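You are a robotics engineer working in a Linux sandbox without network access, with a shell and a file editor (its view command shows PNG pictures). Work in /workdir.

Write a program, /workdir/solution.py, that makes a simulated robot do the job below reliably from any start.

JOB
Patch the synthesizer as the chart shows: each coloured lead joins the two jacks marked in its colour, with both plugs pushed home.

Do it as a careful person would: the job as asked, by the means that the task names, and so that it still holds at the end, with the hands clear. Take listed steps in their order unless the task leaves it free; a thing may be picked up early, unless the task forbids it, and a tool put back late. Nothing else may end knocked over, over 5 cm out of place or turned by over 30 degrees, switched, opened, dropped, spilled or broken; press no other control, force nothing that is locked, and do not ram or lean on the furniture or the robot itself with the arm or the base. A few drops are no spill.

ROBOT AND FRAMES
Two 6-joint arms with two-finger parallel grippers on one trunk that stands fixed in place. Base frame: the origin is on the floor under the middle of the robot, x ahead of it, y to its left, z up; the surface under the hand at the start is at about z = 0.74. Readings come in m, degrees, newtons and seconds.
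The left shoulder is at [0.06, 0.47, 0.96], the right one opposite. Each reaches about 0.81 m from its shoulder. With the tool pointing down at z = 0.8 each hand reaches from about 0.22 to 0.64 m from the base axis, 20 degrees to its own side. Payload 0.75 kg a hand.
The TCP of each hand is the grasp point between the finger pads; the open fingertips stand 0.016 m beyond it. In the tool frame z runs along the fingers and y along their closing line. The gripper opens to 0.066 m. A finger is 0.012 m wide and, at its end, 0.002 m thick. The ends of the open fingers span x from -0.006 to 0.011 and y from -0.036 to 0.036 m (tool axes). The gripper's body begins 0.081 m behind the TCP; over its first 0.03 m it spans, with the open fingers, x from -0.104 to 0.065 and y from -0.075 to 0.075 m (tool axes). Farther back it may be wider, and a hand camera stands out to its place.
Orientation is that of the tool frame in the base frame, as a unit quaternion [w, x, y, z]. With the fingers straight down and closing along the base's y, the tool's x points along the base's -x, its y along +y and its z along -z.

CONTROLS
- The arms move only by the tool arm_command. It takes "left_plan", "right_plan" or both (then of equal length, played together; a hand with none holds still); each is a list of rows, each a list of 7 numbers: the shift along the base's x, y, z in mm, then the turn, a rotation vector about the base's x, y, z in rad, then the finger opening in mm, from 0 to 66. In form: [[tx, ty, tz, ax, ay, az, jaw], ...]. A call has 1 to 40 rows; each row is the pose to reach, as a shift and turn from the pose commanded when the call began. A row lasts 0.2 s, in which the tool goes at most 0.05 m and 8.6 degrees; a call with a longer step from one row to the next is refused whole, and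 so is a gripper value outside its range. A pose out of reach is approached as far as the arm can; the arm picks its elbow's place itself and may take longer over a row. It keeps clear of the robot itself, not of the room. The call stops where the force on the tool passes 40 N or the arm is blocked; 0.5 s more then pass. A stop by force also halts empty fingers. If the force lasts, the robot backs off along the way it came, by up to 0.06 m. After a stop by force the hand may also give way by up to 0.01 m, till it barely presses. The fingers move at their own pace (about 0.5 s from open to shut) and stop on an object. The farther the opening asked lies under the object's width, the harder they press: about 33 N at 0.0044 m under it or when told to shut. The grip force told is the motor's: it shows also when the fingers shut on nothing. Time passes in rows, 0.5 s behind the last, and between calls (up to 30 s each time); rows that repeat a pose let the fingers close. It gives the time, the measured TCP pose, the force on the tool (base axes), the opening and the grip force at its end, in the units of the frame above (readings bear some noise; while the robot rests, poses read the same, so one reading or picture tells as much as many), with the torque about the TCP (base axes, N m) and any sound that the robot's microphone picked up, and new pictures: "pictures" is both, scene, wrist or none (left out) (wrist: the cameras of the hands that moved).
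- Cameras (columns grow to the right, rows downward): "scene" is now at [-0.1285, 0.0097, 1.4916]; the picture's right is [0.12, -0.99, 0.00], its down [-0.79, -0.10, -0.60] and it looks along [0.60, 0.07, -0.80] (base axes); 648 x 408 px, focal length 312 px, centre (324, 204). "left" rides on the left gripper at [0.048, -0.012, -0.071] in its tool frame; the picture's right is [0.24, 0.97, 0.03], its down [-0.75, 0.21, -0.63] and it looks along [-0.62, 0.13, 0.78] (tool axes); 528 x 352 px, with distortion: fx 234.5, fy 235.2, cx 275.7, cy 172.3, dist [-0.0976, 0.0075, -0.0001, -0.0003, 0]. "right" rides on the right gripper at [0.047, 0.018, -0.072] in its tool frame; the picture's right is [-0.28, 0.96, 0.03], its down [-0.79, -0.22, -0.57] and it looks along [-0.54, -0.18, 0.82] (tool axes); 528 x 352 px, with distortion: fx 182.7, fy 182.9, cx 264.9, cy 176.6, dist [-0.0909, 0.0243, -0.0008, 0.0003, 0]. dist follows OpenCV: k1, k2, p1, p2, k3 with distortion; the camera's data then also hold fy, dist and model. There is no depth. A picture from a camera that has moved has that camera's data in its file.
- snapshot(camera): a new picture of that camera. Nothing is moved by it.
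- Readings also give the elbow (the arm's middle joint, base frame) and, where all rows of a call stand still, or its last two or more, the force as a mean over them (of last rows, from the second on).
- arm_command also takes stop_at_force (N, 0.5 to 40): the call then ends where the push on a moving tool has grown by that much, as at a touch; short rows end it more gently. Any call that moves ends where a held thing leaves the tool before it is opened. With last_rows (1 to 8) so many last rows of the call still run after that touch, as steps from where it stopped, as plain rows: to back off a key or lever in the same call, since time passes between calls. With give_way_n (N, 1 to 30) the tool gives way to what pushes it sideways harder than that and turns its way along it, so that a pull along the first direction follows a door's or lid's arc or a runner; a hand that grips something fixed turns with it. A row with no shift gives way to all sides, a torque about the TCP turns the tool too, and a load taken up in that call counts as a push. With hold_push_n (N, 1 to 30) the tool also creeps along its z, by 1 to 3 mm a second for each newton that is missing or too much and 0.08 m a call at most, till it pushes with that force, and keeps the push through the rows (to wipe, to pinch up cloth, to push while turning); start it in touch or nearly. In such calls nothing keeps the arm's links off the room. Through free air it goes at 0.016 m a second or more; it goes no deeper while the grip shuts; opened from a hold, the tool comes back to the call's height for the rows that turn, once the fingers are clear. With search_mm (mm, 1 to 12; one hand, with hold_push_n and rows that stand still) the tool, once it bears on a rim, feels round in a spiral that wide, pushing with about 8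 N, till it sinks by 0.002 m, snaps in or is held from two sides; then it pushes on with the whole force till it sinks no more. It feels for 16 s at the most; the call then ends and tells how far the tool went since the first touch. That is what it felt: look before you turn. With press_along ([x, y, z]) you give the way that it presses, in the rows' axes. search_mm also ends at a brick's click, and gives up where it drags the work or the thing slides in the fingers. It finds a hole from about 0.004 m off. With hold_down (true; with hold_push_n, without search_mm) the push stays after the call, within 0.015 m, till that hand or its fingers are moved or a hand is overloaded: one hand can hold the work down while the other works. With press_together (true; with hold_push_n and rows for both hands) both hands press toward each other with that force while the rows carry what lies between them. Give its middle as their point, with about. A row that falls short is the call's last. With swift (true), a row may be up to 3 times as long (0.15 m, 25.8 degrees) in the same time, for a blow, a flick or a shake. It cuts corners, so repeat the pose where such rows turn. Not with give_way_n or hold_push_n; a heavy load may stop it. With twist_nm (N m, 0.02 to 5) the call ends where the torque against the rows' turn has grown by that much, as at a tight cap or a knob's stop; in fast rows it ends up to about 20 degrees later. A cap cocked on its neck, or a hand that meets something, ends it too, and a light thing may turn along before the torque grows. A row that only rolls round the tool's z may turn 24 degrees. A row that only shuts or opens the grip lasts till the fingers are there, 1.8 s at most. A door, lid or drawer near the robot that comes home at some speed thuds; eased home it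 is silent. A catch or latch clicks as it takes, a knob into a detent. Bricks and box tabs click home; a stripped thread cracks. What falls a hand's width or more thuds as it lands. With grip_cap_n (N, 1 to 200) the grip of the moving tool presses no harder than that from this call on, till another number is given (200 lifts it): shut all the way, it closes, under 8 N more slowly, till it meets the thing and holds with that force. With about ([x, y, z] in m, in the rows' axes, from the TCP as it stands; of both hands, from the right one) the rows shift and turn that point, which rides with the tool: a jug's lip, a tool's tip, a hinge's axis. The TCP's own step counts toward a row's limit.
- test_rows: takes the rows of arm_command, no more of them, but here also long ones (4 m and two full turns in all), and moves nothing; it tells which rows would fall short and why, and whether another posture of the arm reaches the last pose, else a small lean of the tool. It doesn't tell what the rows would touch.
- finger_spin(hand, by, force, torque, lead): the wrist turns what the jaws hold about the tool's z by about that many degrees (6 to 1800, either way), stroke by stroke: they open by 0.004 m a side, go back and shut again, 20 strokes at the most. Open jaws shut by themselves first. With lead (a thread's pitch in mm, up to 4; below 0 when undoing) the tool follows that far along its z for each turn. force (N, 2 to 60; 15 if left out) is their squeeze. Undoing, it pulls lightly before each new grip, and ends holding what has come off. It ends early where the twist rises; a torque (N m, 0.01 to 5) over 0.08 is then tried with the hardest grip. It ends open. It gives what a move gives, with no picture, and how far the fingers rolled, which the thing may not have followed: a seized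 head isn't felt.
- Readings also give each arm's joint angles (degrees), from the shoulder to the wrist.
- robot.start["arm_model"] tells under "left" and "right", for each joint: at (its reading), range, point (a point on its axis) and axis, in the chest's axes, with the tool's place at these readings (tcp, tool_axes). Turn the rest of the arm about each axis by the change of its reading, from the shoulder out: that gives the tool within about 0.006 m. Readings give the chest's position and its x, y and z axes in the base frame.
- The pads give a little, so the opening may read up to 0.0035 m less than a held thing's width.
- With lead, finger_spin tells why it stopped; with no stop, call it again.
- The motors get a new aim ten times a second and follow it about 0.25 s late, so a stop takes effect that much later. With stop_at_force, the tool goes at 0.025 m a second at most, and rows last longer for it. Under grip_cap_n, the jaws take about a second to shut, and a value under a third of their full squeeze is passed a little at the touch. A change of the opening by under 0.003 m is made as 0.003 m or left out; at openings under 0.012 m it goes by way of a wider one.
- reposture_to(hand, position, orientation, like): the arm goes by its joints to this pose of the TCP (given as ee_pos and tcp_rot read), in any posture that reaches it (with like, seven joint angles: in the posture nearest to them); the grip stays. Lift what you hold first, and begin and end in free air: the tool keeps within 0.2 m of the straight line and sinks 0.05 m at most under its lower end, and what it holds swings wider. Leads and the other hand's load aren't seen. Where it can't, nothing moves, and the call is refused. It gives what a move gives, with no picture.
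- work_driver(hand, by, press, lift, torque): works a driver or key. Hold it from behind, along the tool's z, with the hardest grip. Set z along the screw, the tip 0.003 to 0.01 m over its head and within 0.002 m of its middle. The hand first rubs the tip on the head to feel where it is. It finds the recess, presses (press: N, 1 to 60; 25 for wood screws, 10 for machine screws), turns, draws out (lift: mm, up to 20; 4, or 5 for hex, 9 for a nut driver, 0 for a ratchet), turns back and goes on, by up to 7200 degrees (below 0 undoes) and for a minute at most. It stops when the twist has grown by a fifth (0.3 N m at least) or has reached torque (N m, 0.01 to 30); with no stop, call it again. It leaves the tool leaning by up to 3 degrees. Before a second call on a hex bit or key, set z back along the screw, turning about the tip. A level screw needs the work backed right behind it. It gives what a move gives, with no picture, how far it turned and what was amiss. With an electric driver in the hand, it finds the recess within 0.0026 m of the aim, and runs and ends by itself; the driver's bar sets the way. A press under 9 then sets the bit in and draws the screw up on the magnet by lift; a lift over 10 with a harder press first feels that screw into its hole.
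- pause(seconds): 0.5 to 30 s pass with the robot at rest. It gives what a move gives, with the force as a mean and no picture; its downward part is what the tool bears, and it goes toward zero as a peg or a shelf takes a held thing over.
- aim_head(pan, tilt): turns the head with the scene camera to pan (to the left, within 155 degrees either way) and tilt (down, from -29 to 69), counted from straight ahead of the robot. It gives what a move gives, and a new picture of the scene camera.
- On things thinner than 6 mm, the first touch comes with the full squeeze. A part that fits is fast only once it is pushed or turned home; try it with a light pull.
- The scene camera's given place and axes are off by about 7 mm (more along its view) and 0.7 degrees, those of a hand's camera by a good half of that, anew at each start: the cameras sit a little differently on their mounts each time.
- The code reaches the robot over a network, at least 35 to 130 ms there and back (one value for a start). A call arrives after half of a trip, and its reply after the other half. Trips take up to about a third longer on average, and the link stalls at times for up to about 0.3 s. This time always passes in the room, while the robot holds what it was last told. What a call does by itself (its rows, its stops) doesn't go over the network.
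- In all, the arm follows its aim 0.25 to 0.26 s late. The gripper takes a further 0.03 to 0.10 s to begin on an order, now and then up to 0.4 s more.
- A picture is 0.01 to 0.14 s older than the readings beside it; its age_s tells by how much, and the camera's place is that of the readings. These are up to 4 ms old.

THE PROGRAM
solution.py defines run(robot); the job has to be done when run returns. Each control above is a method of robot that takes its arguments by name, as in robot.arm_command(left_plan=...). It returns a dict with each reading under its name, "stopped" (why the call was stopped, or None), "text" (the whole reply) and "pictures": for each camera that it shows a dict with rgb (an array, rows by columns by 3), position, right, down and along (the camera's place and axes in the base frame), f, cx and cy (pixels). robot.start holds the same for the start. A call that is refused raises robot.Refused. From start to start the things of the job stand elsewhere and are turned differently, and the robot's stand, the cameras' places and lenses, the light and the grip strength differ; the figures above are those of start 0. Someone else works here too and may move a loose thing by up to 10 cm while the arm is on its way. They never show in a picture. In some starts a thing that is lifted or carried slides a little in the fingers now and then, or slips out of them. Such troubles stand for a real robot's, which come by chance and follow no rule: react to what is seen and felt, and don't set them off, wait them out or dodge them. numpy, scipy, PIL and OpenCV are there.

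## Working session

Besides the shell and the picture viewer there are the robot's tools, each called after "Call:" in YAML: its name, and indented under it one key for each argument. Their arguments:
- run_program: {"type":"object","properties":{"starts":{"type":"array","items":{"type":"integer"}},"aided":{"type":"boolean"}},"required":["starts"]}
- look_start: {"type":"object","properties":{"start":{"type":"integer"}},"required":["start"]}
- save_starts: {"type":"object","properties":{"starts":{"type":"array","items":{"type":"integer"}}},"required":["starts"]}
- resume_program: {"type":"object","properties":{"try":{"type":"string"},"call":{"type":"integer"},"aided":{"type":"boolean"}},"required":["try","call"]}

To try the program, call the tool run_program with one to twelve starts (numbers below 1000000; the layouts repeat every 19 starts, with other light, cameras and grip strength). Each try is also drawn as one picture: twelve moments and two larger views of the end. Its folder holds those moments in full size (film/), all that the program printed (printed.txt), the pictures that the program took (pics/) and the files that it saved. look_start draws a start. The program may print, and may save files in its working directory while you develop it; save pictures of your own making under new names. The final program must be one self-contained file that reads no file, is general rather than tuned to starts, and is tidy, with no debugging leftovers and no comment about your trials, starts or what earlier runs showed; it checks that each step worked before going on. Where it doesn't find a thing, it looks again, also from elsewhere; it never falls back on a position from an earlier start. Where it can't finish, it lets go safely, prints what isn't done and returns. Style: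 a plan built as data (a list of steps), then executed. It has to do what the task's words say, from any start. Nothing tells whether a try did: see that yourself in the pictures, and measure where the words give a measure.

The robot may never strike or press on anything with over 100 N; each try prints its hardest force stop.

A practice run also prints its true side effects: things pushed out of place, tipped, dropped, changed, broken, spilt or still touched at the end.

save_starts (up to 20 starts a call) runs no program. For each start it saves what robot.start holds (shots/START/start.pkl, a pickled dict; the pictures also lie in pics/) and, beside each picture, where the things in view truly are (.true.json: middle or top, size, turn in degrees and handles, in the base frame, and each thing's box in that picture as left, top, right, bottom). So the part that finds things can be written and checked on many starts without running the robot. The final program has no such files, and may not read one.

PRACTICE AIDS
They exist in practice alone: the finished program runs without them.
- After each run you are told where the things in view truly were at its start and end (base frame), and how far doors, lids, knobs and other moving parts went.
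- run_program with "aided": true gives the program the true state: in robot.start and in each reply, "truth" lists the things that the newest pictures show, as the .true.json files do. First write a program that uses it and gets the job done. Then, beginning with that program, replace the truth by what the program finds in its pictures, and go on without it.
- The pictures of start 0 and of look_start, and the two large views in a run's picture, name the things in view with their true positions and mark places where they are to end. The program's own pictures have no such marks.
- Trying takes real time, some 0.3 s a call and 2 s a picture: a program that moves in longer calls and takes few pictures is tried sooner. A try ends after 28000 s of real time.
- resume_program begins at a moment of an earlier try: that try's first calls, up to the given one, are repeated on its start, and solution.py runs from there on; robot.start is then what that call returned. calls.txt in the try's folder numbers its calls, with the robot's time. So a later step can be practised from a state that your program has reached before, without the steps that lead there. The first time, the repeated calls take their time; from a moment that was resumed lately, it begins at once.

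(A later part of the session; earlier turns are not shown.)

```bash
cd /workdir && cat src/seat.py
```

```text
# ---------------------------------------------------------------------------------------------- plugging in

DIPS = np.array([(0, 0, 0), (0, 0, 0), (2, 0, 0), (-2, 0, 0), (0, 1.8, 0), (0, -1.8, 0)]) / 1000    # ahead and left of the aim
FIRST_PUSH = 14.0    # N


def plan_seating(rig, arm, jack, held=None):
    """The heading and slant with which an arm best plugs into a jack, facing the other arm, and their cost."""
    room, wish = rig.room, -0.9 * arm.side + 0.5 * np.sin(2.1 * rig.room.tries[jack])

    def cost(v):
        home = room.home(jack, v[:, 0])
        tool = grasp(home, READY, v[:, 1]) if held is None else home @ inverse(held)
        return (arm_crowding(room, arm, arm.kin.solve(tool), 22) + arm.kin.strain(arm.kin.solve(shifted(tool, UP * 0.1)))
                + ((v[:, 0] - wish) / 0.8) ** 2 + ((v[:, 1] - 0.4) / 0.15) ** 2)

    return minimise(cost, [bearing(room.jacks[jack] - arm.kin.shoulder), 0.4], [0.7, 0.12], 200, 5)


class Seating:
    """One plug's way into one jack."""

    def __init__(self, rig, arm, colour, jack):
        self.rig, self.arm, self.colour, self.pin = rig, arm, colour, PIN_LENGTH * rig.room.size
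        self.forward = plan_seating(rig, arm, jack, arm.held)[0][0]
        self.tries = rig.room.tries[jack]
        self.home = rig.room.home(jack, self.forward)
        self.fix = pose()                    # turns the arm's own idea of a pose into the true one
        self.aim, self.steer = None, None    # joint aims with the tip at the jack's mouth, and their change as it shifts
        self.entry = None                    # the tool's pose as the tip came to the panel

    def over(self, height, aside=0.0):
        """The tool pose with the plug's tip this high over the jack."""
        return inverse(self.fix) @ shifted(self.home, UP * (self.pin + height) + aside) @ inverse(self.arm.held)

    def waiting(self):
        """Joint angles well above the jack."""
        highs = self.arm.kin.solve(np.array([self.over(0.09), self.over(0.07)]))
        return highs[np.argmin(self.arm.kin.strain(highs) + [0, 2])]

    @property
    def tip(self):
        return apply(self.fix @ self.arm.tool @ self.arm.held, UP * self.pin) - self.home[:3, 3]

    def see_jacks(self):
        view = self.rig.look(self.arm)
        seen = sight_panel(view.at(self.fix @ view.place), self.rig.room.panel, self.rig.room.size, (0.005, 0.003))
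        if seen:
            self.fix = seen[0].place @ inverse(view.place)
        return bool(seen)

    def cable_near(self):
        """Whether the newest picture shows a coloured cable over the jack's ring."""
        ring = apply(inverse(self.fix), self.home[:3, 3] + UP * 0.002 + heading(np.arange(40) * np.pi / 20) * 0.0075)
        rgb = sample(cv2.blur(self.arm.view.rgb, (3, 3)), self.arm.view.project(ring)) * self.arm.tint.gain
        return np.mean((length(chroma(rgb)) > 0.25) & (rgb.max(axis=1) > 35)) > 0.06

    def firm(self):
        """Where the plug is seen in the fingers; None if it has slid."""
        held, slid = see_held(self.rig, self.arm, self.colour)
        return held if (0.002 if slid is None else slid) < 0.0009 * (1 + self.tries) else None

    def brush(self, reach, height):
        """Push cables away from the jack with the plug's tip, in strokes to all sides."""
        for way in heading(self.forward + np.arange(5) * 0.8 * np.pi):
            self.rig.go(self.arm, self.over(0.012), self.over(height), speed=0.04)
            self.rig.go(self.arm, self.over(height, way * reach), speed=0.025, free=False)
            self.rig.go(self.arm, self.over(0.012, way * reach))
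        self.rig.go(self.arm, self.over(0.014), self.over(0.007), speed=0.04)

    def take_aim(self):
        """Come down over the jack and clear it. Work out how to steer the tip from there with the sticky waist at rest."""
        rig, arm, seen = self.rig, self.arm, False
        rig.go(arm, self.over(0.04))
        held = self.firm()
        if held is None:
            return False
        arm.held = held
        for height in (0.022, 0.008):
            rig.go(arm, self.over(height))
            seen |= self.see_jacks()
        if not seen:
            track_panel(rig)
            raise Trouble("the %s camera does not see the jacks" % arm.hand)
        for reach, anyway in ((0.014, False), (0.023, self.tries)):
            if anyway or self.cable_near():
                self.brush(reach, 0.0015 + 0.0005 * (self.tries % 3))
                if self.firm() is None:
                    return False
        axes, pivots = arm.kin.axes(arm.q)
        slope = np.hstack([np.cross(axes, apply(arm.tool @ arm.held, UP * self.pin) - pivots), 0.02 * axes])
        self.steer = np.pad(np.linalg.pinv(slope[1:])[:3], ((0, 0), (1, 0)))
        self.aim = np.r_[arm.reading[0], arm.kin.solve(arm.aim)[1:]] - self.tip @ self.steer
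        return True

    def stroke(self, aside, height):
        """Rise and come straight down to a height; tell what the tip missed that place by."""
        heights = np.r_[0.008, 0.02, np.linspace(0.02, height, 4 + (height < 0))]
        self.rig.command({self.arm: self.arm.kin.forward(self.aim + (aside + np.outer(heights, UP)) @ self.steer)})
        self.entry = shifted(self.arm.tool, -UP * self.tip[2])
        return self.tip - aside - UP * height

    def find_hole(self):
        """Dip the tip into the jack, after rehearsing the stroke in the air. Dragged, it would turn the plug in the fingers."""
        arm, self.rig.snapped = self.arm, False
        for attempt, aside in enumerate(DIPS @ about(Z, -self.forward)):
            for rehearsal in range(5):
                miss = self.stroke(aside, 0.006)
                self.aim -= miss @ self.steer * (0.5 if attempt + rehearsal else 0.9)
                if length(miss * [1, 1, 0.4]) < 0.0007:
                    break
            self.stroke(aside, -0.002)
            for force in (6.0, 9.0, 12.0):
                self.press([force] * 2)
                if self.tip[2] < -0.006:
                    self.press([FIRST_PUSH] * 2)
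                    return self.tip[2] < -0.0105
            if self.firm() is None:
                break
            sight = apply(arm.tool @ arm.held, UP * self.pin) - arm.view.eye
            error = sight / sight[2] * np.clip(self.tip[2] + 0.0005, -0.002, 0.003) * 0.8 / (1 + attempt) ** 2
            arm.held, self.aim = shifted(arm.held, -error @ arm.tool[:3, :3]), self.aim + error @ self.steer
        return False

    def press(self, newtons, rocking=0.0):
        """Push down with these forces, one a row, while rocking the plug about the jack."""
        place = apply(inverse(self.fix), self.home[:3, 3])
        leans = rocking * heading(np.arange(len(newtons)) * 0.8) * np.hanning(len(newtons))[:, None] ** 0.3
        tool = shifted(self.entry, UP * (self.tip[2] - 0.002 * (newtons[-1] > 0 > self.tip[2] + 0.003)))
        path = self.arm.kin.solve(pose(turn(leans), place) @ shifted(tool, -place))
        self.rig.play({self.arm: path}, np.outer(newtons, self.arm.kin.torques(path[0], place, -UP)))

    def push_home(self, extra):
        """Push harder while the plug does not go on, until it is heard to snap in. Over the last stretch, where a
        cable may be caught under its body, push only by `extra` (N) harder."""
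        force, most, stalls, gone = FIRST_PUSH, np.inf, 0, np.inf
        for _ in range(16):
            left = self.tip[2] + self.pin
            if self.rig.snapped or stalls > (3 if force < most else 0) or left < -0.008 or length(self.tip[:2]) > 0.007:
                break
            most = min(most, force + extra) if left < 0.006 else most
            if gone < 0.002:
                spare = 32 - max(force + 2, length(np.array(self.rig.reply[self.arm.hand + "_force"])))
                stalls += (spare < 5 or force == most) and gone < 0.0007
                force = min(force + min(4, spare), most)
            self.press([force] * (10 if stalls else 2), 0.015 * min(stalls, 2))
            gone = left - self.tip[2] - self.pin
        self.press(np.linspace(force, 0, 5)[1:])
        return self.rig.snapped

    def see_standing(self):
        """The pose, by the arm's own idea, of the plug that stands in the jack between the fingers, or None."""
        guess = inverse(self.fix @ self.arm.tool) @ shifted(self.home, UP * 0.003)
        plug = see_own(self.rig, self.arm, self.colour, guess, [0.003, 0.003, 0.0007, 0.001, 0.006])
        return None if plug is None else self.arm.tool @ plug

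    def pull_out(self):
        """Take the plug anew where it stands and rock it out of the jack; the fingers may slip off on the way."""
        rig, arm, slant = self.rig, self.arm, np.arcsin(self.arm.held[0, 2])
        for _ in range(3):
            plug = self.see_standing()
            if plug is not None:
                let_go(rig, arm, 23)
                rig.go(arm, grasp(shifted(plug, -UP * 0.001), READY, slant), free=False)
                close_on(rig, arm, READY, plug, UP)
            tool, self.entry = arm.tool, shifted(arm.tool, -UP * self.tip[2])
            for force in np.arange(10, 29, 3):
                if self.tip[2] < -0.012 and arm.grips(READY):
                    self.press([-force] * 8, 0.02)
            if arm.grips(READY):
                rig.go(arm, self.over(0.02), free=False)
            if arm.grips(READY):
                return True
            let_go(rig, arm, 23)
            rig.go(arm, shifted(tool, UP * 0.01), free=False)
        return False


def drop_cable(rig, helper):
    if helper.hold is BY_CABLE:
        let_go(rig, helper, BY_CABLE.jaw)
        withdraw(rig, helper, 2)


def lay_cable(rig, helper, side):
    """Take the cable's middle toward `side` and let it fall there, clear of the free jacks."""
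    worker, spread = rig.other(helper), np.repeat([0.5, 0.03], 3)
    tool = pose(helper.tool[:3, :3], rig.room.jacks[rig.room.ends].mean(axis=0) + 0.11 * heading(side) + UP * 0.075)

    def cost(v):
        q = helper.kin.solve(nudged(tool, v))
        return crowding(rig, {helper: q}, {helper: BY_CABLE.jaw}, 0.01, parked(worker)) + length(v / spread) ** 2 + length(q - helper.q) ** 2

    here = np.r_[0, 0, 0, helper.tool[:3, 3] - tool[:3, 3]]
    travel(rig, {helper: helper.kin.solve(nudged(tool, feasible(rig, cost, [here, 0 * here], spread, 300))), worker: parked(worker)})
    drop_cable(rig, helper)


def plug_in(rig, arm, colour, jack):
    """Put the held plug into a jack and push it until it snaps home."""
    room, helper, seating = rig.room, rig.other(arm), Seating(rig, arm, colour, jack)
    high = seating.waiting()
    travel(rig, {arm: high, helper: plan_waiting(rig, helper, seating.home, high) if helper.hold else parked(helper)}, 0.15)
    entered = seating.take_aim() and seating.find_hole()
    snapped = entered and seating.push_home(4 + seating.tries ** 2)
    if not entered or (not snapped and seating.tries < 6 and seating.pull_out()):
        room.tries[jack] += 1
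        rig.go(arm, seating.over(0.06))
        drop_cable(rig, helper)
        show_plug(rig, arm, colour)
        if seating.tries % 3 == 1:
            arm.hold = BY_BODY    # which has it gripped afresh
        raise Trouble("the %s plug does not %s" % (colour, "go home" if entered else "find its jack"))
    let_go(rig, arm, 23)
    room.seated[jack] = colour
    if not snapped:
        room.loose.add(jack)
    rig.go(arm, shifted(arm.tool, UP * 0.02))
    withdraw(rig, arm, 2 if helper.hold else 4)


def unplug(rig, arm, colour):
    """Where a lead's fallen end cannot be picked up, draw its other plug out again and lift the lead by that."""
    room, jack = rig.room, rig.room.anchor
    arm.held, arm.jaw = inverse(grasp(pose(), READY, plan_seating(rig, arm, jack)[0][1])), READY.jaw
    room.tries[jack] += bool(rig.retries)
    seating = Seating(rig, arm, colour, jack)
    travel(rig, {arm: seating.waiting(), rig.other(arm): parked(rig.other(arm))})
    for height in (0.025, 0.0):
        rig.go(arm, seating.over(height))
        seating.see_jacks()
    rig.go(arm, seating.over(-seating.pin), speed=0.03, free=False)
    close_on(rig, arm, READY, inverse(seating.fix) @ seating.home, UP)
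    if not seating.pull_out():
        raise Trouble("the %s plug does not come out" % colour)
    del room.seated[jack]
    room.loose.discard(jack)
    lift_lead(rig, arm)
    show_plug(rig, arm, colour)


def plan_waiting(rig, helper, home, high):
    """Joint angles in which the other hand keeps the lead's second plug, or its middle, while a plug goes home."""
    room, low = rig.room, holding(rig.other(helper), home)
    if helper.hold is BY_CABLE:
        place = (home[:3, 3] + room.jacks[room.anchor]) / 2 + [-0.03, 0.09 * helper.side, 0.11]
        lean, play, wary = [0.6 * helper.side, 0.2], 0.6, 0.015
    else:
        place = home[:3, 3] + [-0.13, 0.09 * helper.side, 0.16]
        lean, play, wary = [-0.1 * helper.side, 0.5], 0.25, 0.03

    def cost(v):
        q = holding(helper, upright(v))
        return (crowding(rig, {helper: q}, wary=wary, fixed=low) + 0.5 * crowding(rig, {helper: q}, wary=wary, fixed=high)
                + excess(-droop(room, upright(v)), -0.2, 0.15) + (length(v[:, :3] - place) / 0.04) ** 2 + (length(v[:, 3:5] - lean) / play) ** 2)

    return holding(helper, upright(feasible(rig, cost, [[*place, *lean, -helper.side * a] for a in (0.6, 1.3)],
                                            [0.05, 0.05, 0.03, 0.3, 0.3, 0.4], 400, 10)))
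```

```bash
cd /workdir && cat src/pick.py src/calib.py
```

```text
# ---------------------------------------------------------------------------------------------- picking a plug up

# Ways to hold a plug: where along it, how far beyond the TCP, the opening before (mm), the width held, how
# freely the fingers' slant may be chosen, and the part that still shows.
Hold = namedtuple("Hold", "station depth jaw width freedom part")
BY_PIN = Hold(0.020, 0.009, 38.0, 2 * PIN_RADIUS, 0.22, BODY_ONLY)       # to hand it over
BY_BODY = Hold(-0.013, 0.009, 28.0, 2 * BODY_RADIUS, 0.45, ENDS_ONLY)    # crosswise, as it is lifted from the table
READY = Hold(-0.016, 0.009, 28.0, 2 * BODY_RADIUS, 0.025, FRONT_ONLY)    # along the fingers, to plug it in
BY_CABLE = Hold(0.0, 0.005, 36.0, 2 * CABLE_RADIUS, 0.3, WHOLE)          # the cable's middle, to keep it off the jack
PAD_GIVE = 0.00118
Pick = namedtuple("Pick", "cost arm hold plug tool entry jaw")
SCAN_SPOTS = [(x, y * side) for x, y in ((0.04, 0.28), (-0.12, 0.28), (0.2, 0.3), (0.0, 0.09), (-0.13, 0.09), (0.16, 0.1))
              for side in (1, -1)]


def grasp(plug, hold, slant, short=0.0):
    """The tool pose for a hold from the plug's x side, fingers `slant` off its axis, stopping `short` of it."""
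    axes = about(Y, -slant)
    return plug @ pose(axes, vector(short, 0, hold.station) - axes @ [0.002, 0, hold.depth])


def centred(held, hold):
    """A plug's pose in the tool's frame once the fingers have drawn it into their middle plane."""
    axes = about(Y, np.arctan2(held[0, 2], held[2, 2]))
    return pose(axes, apply(held, UP * hold.station) * [1, 0, 1] - axes[:, 2] * hold.station)


def close_on(rig, arm, hold, plug, away, play=1.0):
    """Shut the fingers on a plug. If they miss it, or their opening is off by more than `play` (m), draw back along `away`."""
    rig.grip(arm, 0)
    if not arm.grips(hold) or abs(arm.opening + PAD_GIVE - hold.width * rig.room.size) > play:
        rig.grip(arm, 1000 * hold.width + 10)
        rig.go(arm, shifted(arm.tool, away * 0.05))
        raise Trouble("the %s hand got no good hold" % arm.hand)
    arm.hold, arm.held = hold, centred(inverse(arm.tool) @ plug, hold)


def let_go(rig, arm, jaw):
    arm.hold = None
    rig.grip(arm, jaw)


def track_panel(rig):
    """See from the head where the synthesizer stands now."""
    room, view = rig.room, rig.look_round()
    panel, _, score = find_panel(view, room.panel[2, 3], [room.size])
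    if score > 0.35 and length(apply(panel, JACKS) - apply(room.panel, JACKS)).max() > 0.01:
        room.panel = panel
    seen = sight_panel(view, room.panel, room.size, (0.01, 0.01))
    if seen and len(seen[1]) >= 6:
        was, now = room.jacks[seen[1]], view.on_plane(seen[2], room.panel[:3, 3])
        arms, others = was - was.mean(axis=0), now - now.mean(axis=0)
        spin = about(Z, np.cross(arms, others)[:, 2].sum() / dot(arms, others).sum())
        room.panel = pose(spin, now.mean(axis=0) - spin @ was.mean(axis=0)) @ room.panel


def overlook(rig):
    """Take the arms aside and see from the head where the synthesizer and the chart are now."""
    travel(rig, {arm: parked(arm) for arm in rig.arms})
    track_panel(rig)
    chart, size, score = find_chart(rig.scene, rig.head_tint, rig.room.table)
    if score > 0.45:
        rig.room.chart, rig.room.chart_size = chart, size


def thick_spots(room, shot, centre, reach, least, off_panel):
    """Places as high as a lying plug where a shot shows the lead's colour as thick as a plug, the plainest first."""
    step = 0.002
    points = centre * LEVEL + sheet(np.arange(-reach[0], reach[0], step), np.arange(-reach[1], reach[1], step),
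                                    room.table + BODY_RADIUS * room.size)
    top = sample(shot.like, shot.view.project(points)) * (shot.view.depth(points) > 0)
    top = cv2.morphologyEx(top, cv2.MORPH_TOPHAT, np.ones((18, 18)))
    strength = cv2.GaussianBlur(top, (0, 0), 0.004 / step) - cv2.GaussianBlur(top, (0, 0), 0.013 / step)
    strength *= room.shows_table(shot.view.eye, points, off_panel)
    if room.anchor is not None:
        strength *= length(np.cross(unit(points - shot.view.eye), apply(room.home(room.anchor), BODY_MIDDLE) - shot.view.eye)) > 0.014
    peaks = (strength >= cv2.dilate(strength, np.ones((7, 7)))) & (strength > least)
    return points[peaks][np.argsort(-strength[peaks])]


def raised_spots(room, shots, centre):
    """Places at any height where all shots show the lead's colour as thick as a plug, the plainest first."""
    steps = np.arange(-0.11, 0.11, 0.003)
    points = centre * LEVEL + vector(steps[:, None, None], steps[:, None], room.table + np.arange(0.006, 0.15, 0.003))
    radii = np.array([sample(cv2.distanceTransform(np.uint8(shot.like > 0.45), cv2.DIST_L2, 5), shot.view.project(points))
                      * shot.view.depth(points) / shot.view.f[0] for shot in shots]) / (BODY_RADIUS * room.size)
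    least = radii.min(axis=0)
    peaks = (least >= maximum_filter(least, 5)) & (least > 0.55) & (radii.max(axis=0) < 1.6)
    spots = points[peaks][np.argsort(np.abs(least[peaks] - 1))]
    return spots[room.chart_gap(spots) > 0.005]


def loose_plugs(room, shots, centre):
    """The plugs that the shots show near a place, as [(pose, score)], best first."""
    found = []

    def fit(spot, axes, spread):
        if all(length(apply(plug, BODY_MIDDLE) - spot) > 0.007 for plug, score in found if score > 0.65):
            points = spot + axes * BODY_LENGTH * 0.55 + DICE.normal(size=axes.shape) * spread[:1:-1] * 1.3
            best = np.argmax(np.mean([shot.scores(points, axes) for shot in shots], axis=0))
            plug = find_plug(shots, pose(frame(axes[best], UP), points[best]), spread)[0]
            scores = [shot.merits(plug[None, :3, 3], plug[None, :3, 2], strict=True) for shot in shots]
            if room.anchor is None or length(apply(plug, BODY_MIDDLE) - apply(room.home(room.anchor), BODY_MIDDLE)) > 0.015:
                found.append((plug, np.mean(scores) - (0.5 * np.std(scores) + 0.03) * (spread is not LYING)))

    for shot in shots:
        for spot in thick_spots(room, shot, centre, (0.13, 0.13), 0.33, True)[:6]:
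            fit(spot, heading(DICE.uniform(0, 7, 500)), LYING)
    if all(score < 0.75 for _, score in found):
        for spot in raised_spots(room, shots, centre)[:10]:
            fit(spot, unit(DICE.normal(size=(3000, 3))), np.array([0.2, 0.2, 0.003, 0.003, 0.003]))
    found.sort(key=lambda entry: -entry[1])
    return [entry for i, entry in enumerate(found) if entry[1] > 0.4 and all(
        length(apply(entry[0], BODY_MIDDLE) - apply(better[0], BODY_MIDDLE)) > 0.011 for better in found[:i])]


def view_spot(rig, arm, spot, colour, aside):
    """A close shot of a place, from `aside` (rad) of the line to the arm's shoulder."""
    outward = bearing(spot - arm.kin.shoulder)
    eye = spot + 0.19 * unit(UP - 0.42 * heading(outward + aside))

    def tools(v):
        axes = turn(v[..., :3] * LEVEL) @ leaning(v[..., 2], 0)
        return pose(axes, spot - axes[..., 2] * v[..., 3:])

    def cost(v):
        return (crowding(rig, {arm: arm.kin.solve(tools(v))}, wary=0.02) + (v[:, 2] - outward) ** 2
                + (length(apply(tools(v), arm.mount[:3, 3]) - eye) / 0.025) ** 2)

    arm.jaw = WIDE
    travel(rig, {arm: arm.kin.solve(tools(feasible(rig, cost, [0, 0, outward, 0.115], [0.25, 0.25, 0.4, 0.015], 200)))})
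    return rig.shot(arm, colour, favour=1)


def plan_picks(rig, arm, hold, plug, shots):
    """Ways for an arm to take a loose plug: straight down, or down where it is thin and then along it, parting its neighbours."""
    usual, thin = [1.4, 0, 0, 0, 0.0015], [(station - hold.station, 12.5) for station in (0.018, -0.042)]
    clutter = [(shot.view, shot.tint.likeness(shot.image, None)) for shot in shots]

    def tools(v):
        slant, roll, twist, along, short = v.T
        pivot = UP * hold.station
        return grasp(plug @ pose(about(Z, roll) @ about(X, twist), pivot + vector(0, 0, along)) @ pose(position=-pivot), hold, slant, short)

    def cost(v):
        def crowded(along, short, opening):
            return crowding(rig, {arm: arm.kin.solve(tools(v + [0, 0, 0, along, short]))}, {arm: opening})

        landing = apply(tools(v + [0, 0, 0, entry, 0]), tread)
        litter = np.min([sample(image, view.project(landing), 1) for view, image in clutter], axis=0)
        return (np.maximum(crowded(0, 0, max(jaw, 1000 * hold.width + 6)), crowded(entry, 0, jaw) + 1.5 if entry else 0)
                + 0.5 * crowded(entry, 0.045, hold.jaw) + 15 * litter.mean(axis=1) + 1.5 * (jaw < 13)
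                + np.sum(((v - usual) / [0.45, 0.15, 0.03 if entry else 0.3, 0.003, 0.0015]) ** 2, axis=1))

    for entry, jaw in [(0, 1000 * hold.width + 10)] + [way for way in thin if abs(way[0]) < 0.04]:
        tread = sheet(np.linspace(-0.004, 0.01, 5), np.outer([-1, 1], jaw / 2000 + np.array([-0.001, 0.001, 0.003])).ravel(),
                      hold.depth + 0.002).reshape(-1, 3)
        values, least = minimise(cost, usual, [0.4, 0.15, 0.03 if entry else 0.3, 0.002, 0.001], 300)
        yield Pick(least, arm, hold, plug, tools(values), entry, jaw)
        if least < 3:
            return


def search_lead(rig, colour, worker):
    """Look for a loose plug of a lead, first where the head sees its colour, and choose how to take it."""
    room, best, seen = rig.room, None, []
    shot = Shot(rig.scene, rig.head_tint, colour, room.size)
    spots = list(thick_spots(room, shot, vector(0.53, 0, 0), (0.34, 0.6), 0.22, colour == "white")[:4])
    for number, spot in enumerate(spots + [apply(room.panel, vector(x, y, 0.007 - CASE_HEIGHT)) for x, y in SCAN_SPOTS]):
        if best and best.cost < 8 * max(1, number - len(spots)):
            break
        on_top = rig.scene.on_plane(rig.scene.project(spot), room.panel[:3, 3]) if number < len(spots) else spot + UP * CASE_HEIGHT
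        spot = on_top if room.gap(on_top) < 0.008 else spot
        if any(length(spot - other) < 0.05 for other in seen):
            continue
        seen.append(spot)
        looker = min(rig.arms, key=lambda arm: length(spot - arm.kin.shoulder))
        if length(rig.other(looker).tool[:3, 3] - spot) < 0.35:
            travel(rig, {rig.other(looker): parked(rig.other(looker))})
        shots = [view_spot(rig, looker, spot, colour, aside) for aside in (-0.8, 0.8)]
        for plug, score in loose_plugs(room, shots, spot)[:2]:
            for arm in [arm for arm in rig.arms if length(plug[:3, 3] - arm.kin.shoulder) < 0.78]:
                for pick in plan_picks(rig, arm, BY_BODY if arm is worker else BY_PIN, plug, shots):
                    pick = pick._replace(cost=pick.cost + excess(-score, -0.8, 0.08) + 2 * (arm is worker))
                    best = pick if best is None or pick.cost < best.cost else best
    if best is None or best.cost > 80:
        raise Trouble("no %s plug was found that can be picked up" % colour)
    return best


def lift_lead(rig, arm):
    """Straight up, a lead slips out from under its neighbours and does not drag them."""
    rig.move({arm: [nearby(rig, arm, shifted(arm.tool, UP * height), 0.05) for height in (0.12, 0.24, 0.35)]}, 0.15)


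def pick_up(rig, colour, worker):
    """Lift a loose plug of a lead: the working hand takes its body, the other hand its pin."""
    overlook(rig)
    _, arm, hold, plug, tool, entry, jaw = search_lead(rig, colour, worker)
    if length(rig.other(arm).tool[:3, 3] - plug[:3, 3]) < 0.35:
        travel(rig, {rig.other(arm): parked(rig.other(arm))})
    relative, away = inverse(plug) @ tool, unit(np.cross(tool[:3, 1], plug[:3, 2]))
    arm.jaw = hold.jaw + 6
    travel(rig, {arm: arm.kin.solve(shifted(tool, away * 0.045))})
    for short in (0.03, 0.014):
        rig.go(arm, shifted(plug @ relative, away * short))
        plug, scores = find_plug([rig.shot(arm, colour)], plug, [0.02, 0.05, 0.0007, 0.002, 0.002])
        if scores[0] < 0.4:
            raise Trouble("the %s plug is no longer where it was seen" % colour)
    arm.jaw, landing = jaw, shifted(plug @ relative, plug[:3, 2] * entry)
    rig.go(arm, shifted(landing, away * 0.014))
    rig.go(arm, landing, speed=0.03, free=False)
    if abs(entry) > 0.005:
        rig.grip(arm, 1000 * hold.width + 7)
        rig.go(arm, plug @ relative, speed=0.03, free=False)
    if dot((arm.tool - plug @ relative)[:3, 3], away) > 0.006:
        rig.grip(arm, arm.jaw + 14)
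        rig.go(arm, shifted(arm.tool, away * 0.045))
        raise Trouble("something lies in the way of the %s plug" % colour)
    close_on(rig, arm, hold, plug, away)
    rig.go(arm, shifted(arm.tool, away * 0.045))
    if rig.room.anchor is None:
        lift_lead(rig, arm)


def put_down(rig, arm):
    """Lay the held plug on the table beside the synthesizer, or on the panel if its lead is plugged in there."""
    room = rig.room
    spot = apply(room.panel, [0.03, 0.3 * arm.side, -0.03]) if room.anchor is None else room.jacks[room.anchor] + [-0.07, 0, 0.06]
    tool = pose(leaning(bearing(spot - arm.kin.shoulder), 0.4), spot)
    for height in (0.35, 0.17, 0.0) if room.anchor is None else (0.0,):
        travel(rig, {arm: nearby(rig, arm, shifted(tool, UP * height), 0.04), rig.other(arm): parked(rig.other(arm))}, 0.15)
    let_go(rig, arm, WIDE)
    withdraw(rig, arm, 3)


# ---------------------------------------------------------------------------------------------- surveying

class Survey:
    """Finds the panel's place and size, with the errors of the joints and the cameras, from sightings of the jacks."""
    SPREAD = np.r_[0.05, 0.02, 0.02, 0.02, 0.05,
                   np.tile(np.r_[0.02, 0.007, 0.01, 0.04, 0.04, 0.04, [0.006] * 3, 0.003, 0.003, 0.008], 2),
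                   [0.01] * 3, 0.006, 0.006, 0.015]
    PART = {"left": slice(5, 17), "right": slice(17, 29), "scene": slice(29, 35)}
    NOISE = np.diag(np.repeat([0.0016, 0.0006], 3) ** 2)

    def __init__(self, rig):
        self.rig, self.rough = rig, (rig.room.panel, rig.room.size)
        self.values, self.sightings = np.zeros(len(self.SPREAD)), []

    def add(self, arm, doubt):
        """Keep what the newest picture of a hand, or of the head if arm is None, shows of the jacks."""
        room = self.rig.room
        seen = sight_panel(arm.view if arm else self.rig.scene, room.panel, room.size, doubt)
        if seen is None or len(seen[1]) < 7:
            return False
        (arm.tint if arm else self.rig.head_tint).learn(seen[0], room.panel, room.size)
        view, _, spread = fit_camera(seen[0], room.jacks[seen[1]], seen[2], (0.3, 0.3), 0.15)
        weight = np.linalg.inv(np.linalg.cholesky(spread + (self.NOISE if arm else 0)))
        place = inverse(room.panel) @ view.place
        place[:3, 3] /= room.size
        self.sightings.append((arm, arm.reading if arm else view.told, place, weight))
        return True

    def placed(self, values):
        return nudged(self.rough[0], np.r_[0, 0, values[:4]]), self.rough[1] * (1 + values[4])

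    def misfits(self, values):
        panel, size = self.placed(values)
        out = []
        for arm, reading, place, weight in self.sightings:
            error = values[self.PART[arm.hand if arm else "scene"]]
            model = arm.kin.forward(reading + error[:6]) @ arm.told_mount if arm else reading
            model = model @ pose(turn(error[-6:-3]), error[-3:])
            seen = panel @ pose(place[:3, :3], place[:3, 3] * size)
            out.append(weight @ np.r_[cv2.Rodrigues(seen[:3, :3] @ model[:3, :3].T)[0][:, 0], seen[:3, 3] - model[:3, 3]])
        return np.array(out)

    def solve(self):
        """Set the rig by all sightings so far; gives how badly each of them fits."""
        for tolerance in (100, 15, 6, 6):
            misfit = self.misfits(self.values)
            trust = 1 / (1 + (length(misfit)[:, None] / tolerance) ** 2)
            slope = np.array([((self.misfits(self.values + step) - misfit) * trust).ravel() / 0.02
                              for step in np.diag(self.SPREAD) * 0.02]).T
            self.values = self.values - self.SPREAD * np.linalg.solve(
                slope.T @ slope + np.eye(len(self.values)), slope.T @ (misfit * trust).ravel() + self.values / self.SPREAD)
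        self.rig.room.panel, self.rig.room.size = self.placed(self.values)
        for arm in self.rig.arms:
            error = self.values[self.PART[arm.hand]]
            arm.offset, arm.mount = error[:6], arm.told_mount @ pose(turn(error[6:9]), error[9:])
        error = self.values[self.PART["scene"]]
        self.rig.head_error = pose(turn(error[:3]), error[3:])
        return length(self.misfits(self.values))


# Tool poses for viewing the panel: ahead of, beside and above its middle, heading inward and tilt (degrees).
SURVEY_POSES = [(-0.09, 0.20, 0.17, 60, 15), (-0.10, 0.10, 0.12, 30, 10), (-0.12, 0.10, 0.11, -25, 25),
                (-0.06, 0.07, 0.13, -10, 55), (-0.05, 0.00, 0.12, 15, 45), (-0.04, 0.10, 0.11, 45, 20),
                (-0.02, 0.15, 0.13, 85, 45), (0.00, 0.20, 0.12, 110, 15), (-0.06, 0.17, 0.14, 75, -20),
                (-0.10, 0.12, 0.16, 0, -25), (-0.15, 0.22, 0.10, 45, 10)]
HEAD_AIMS = [(5, 48), (15, 40), (-8, 42), (20, 55)]


def survey_room(rig):
    """Find the panel from the head, then measure it and each arm's errors with the hand cameras."""
    for arm in rig.arms:
        rig.fix_aim(arm)
    rig.move({arm: [parked(arm)] for arm in rig.arms})
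    for pan, tilt in HEAD_AIMS:
        rig.head_picture = rig.call("aim_head", pan=pan, tilt=tilt)["pictures"]["scene"]
        panel, size, score = find_panel(rig.scene)
        rig.room = Room(panel, size)
        survey = Survey(rig)
        if score > 0.5 and survey.add(None, (0.02, 0.01)):
            break
    else:
        raise Trouble("the synthesizer was not found")
    for arm in rig.arms:
        count = 0
        for x, y, z, inward, tilt in SURVEY_POSES:
            axes = leaning(bearing(panel[:3, 0]) - arm.side * np.radians(inward), np.radians(tilt))
            spot = apply(panel, [x, y * arm.side, z])
            spot[0] = max(spot[0], PLATFORM_EDGE + 0.09)
            postures = arm.kin.solve(pose(axes, spot + np.outer([0, 0.03, 0.06, 0.09], unit((arm.kin.shoulder - spot) * LEVEL))))
            for q in postures[arm.kin.leeway(postures).min(axis=1) > 0][:1]:
                rig.move({arm: [q]})
                rig.grip(arm, WIDE)
                rig.look(arm)
                count += survey.add(arm, np.array([0.06, 0.014]) / np.sqrt(1 + 2 * count))
                survey.solve()
        rig.move({arm: [parked(arm)]})
        if count < 6:
            raise Trouble("the %s camera does not see the jacks" % arm.hand)


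def study_chart(rig):
    """Find the chart and read it: {colour: (jack, jack)}. Two pictures from the head have to agree."""
    room, readings = rig.room, []
    for pan, tilt in HEAD_AIMS[1::-1] + HEAD_AIMS[::-1]:
        rig.head_picture = rig.call("aim_head", pan=pan, tilt=tilt)["pictures"]["scene"]
        room.chart, room.chart_size, score = find_chart(rig.scene, rig.head_tint, room.table)
        pairs = score > 0.45 and read_chart(rig.scene, room.chart, room.chart_size)
        if pairs and pairs in readings:
            return pairs
        readings.append(pairs)
    raise Trouble("the chart could not be read")
```

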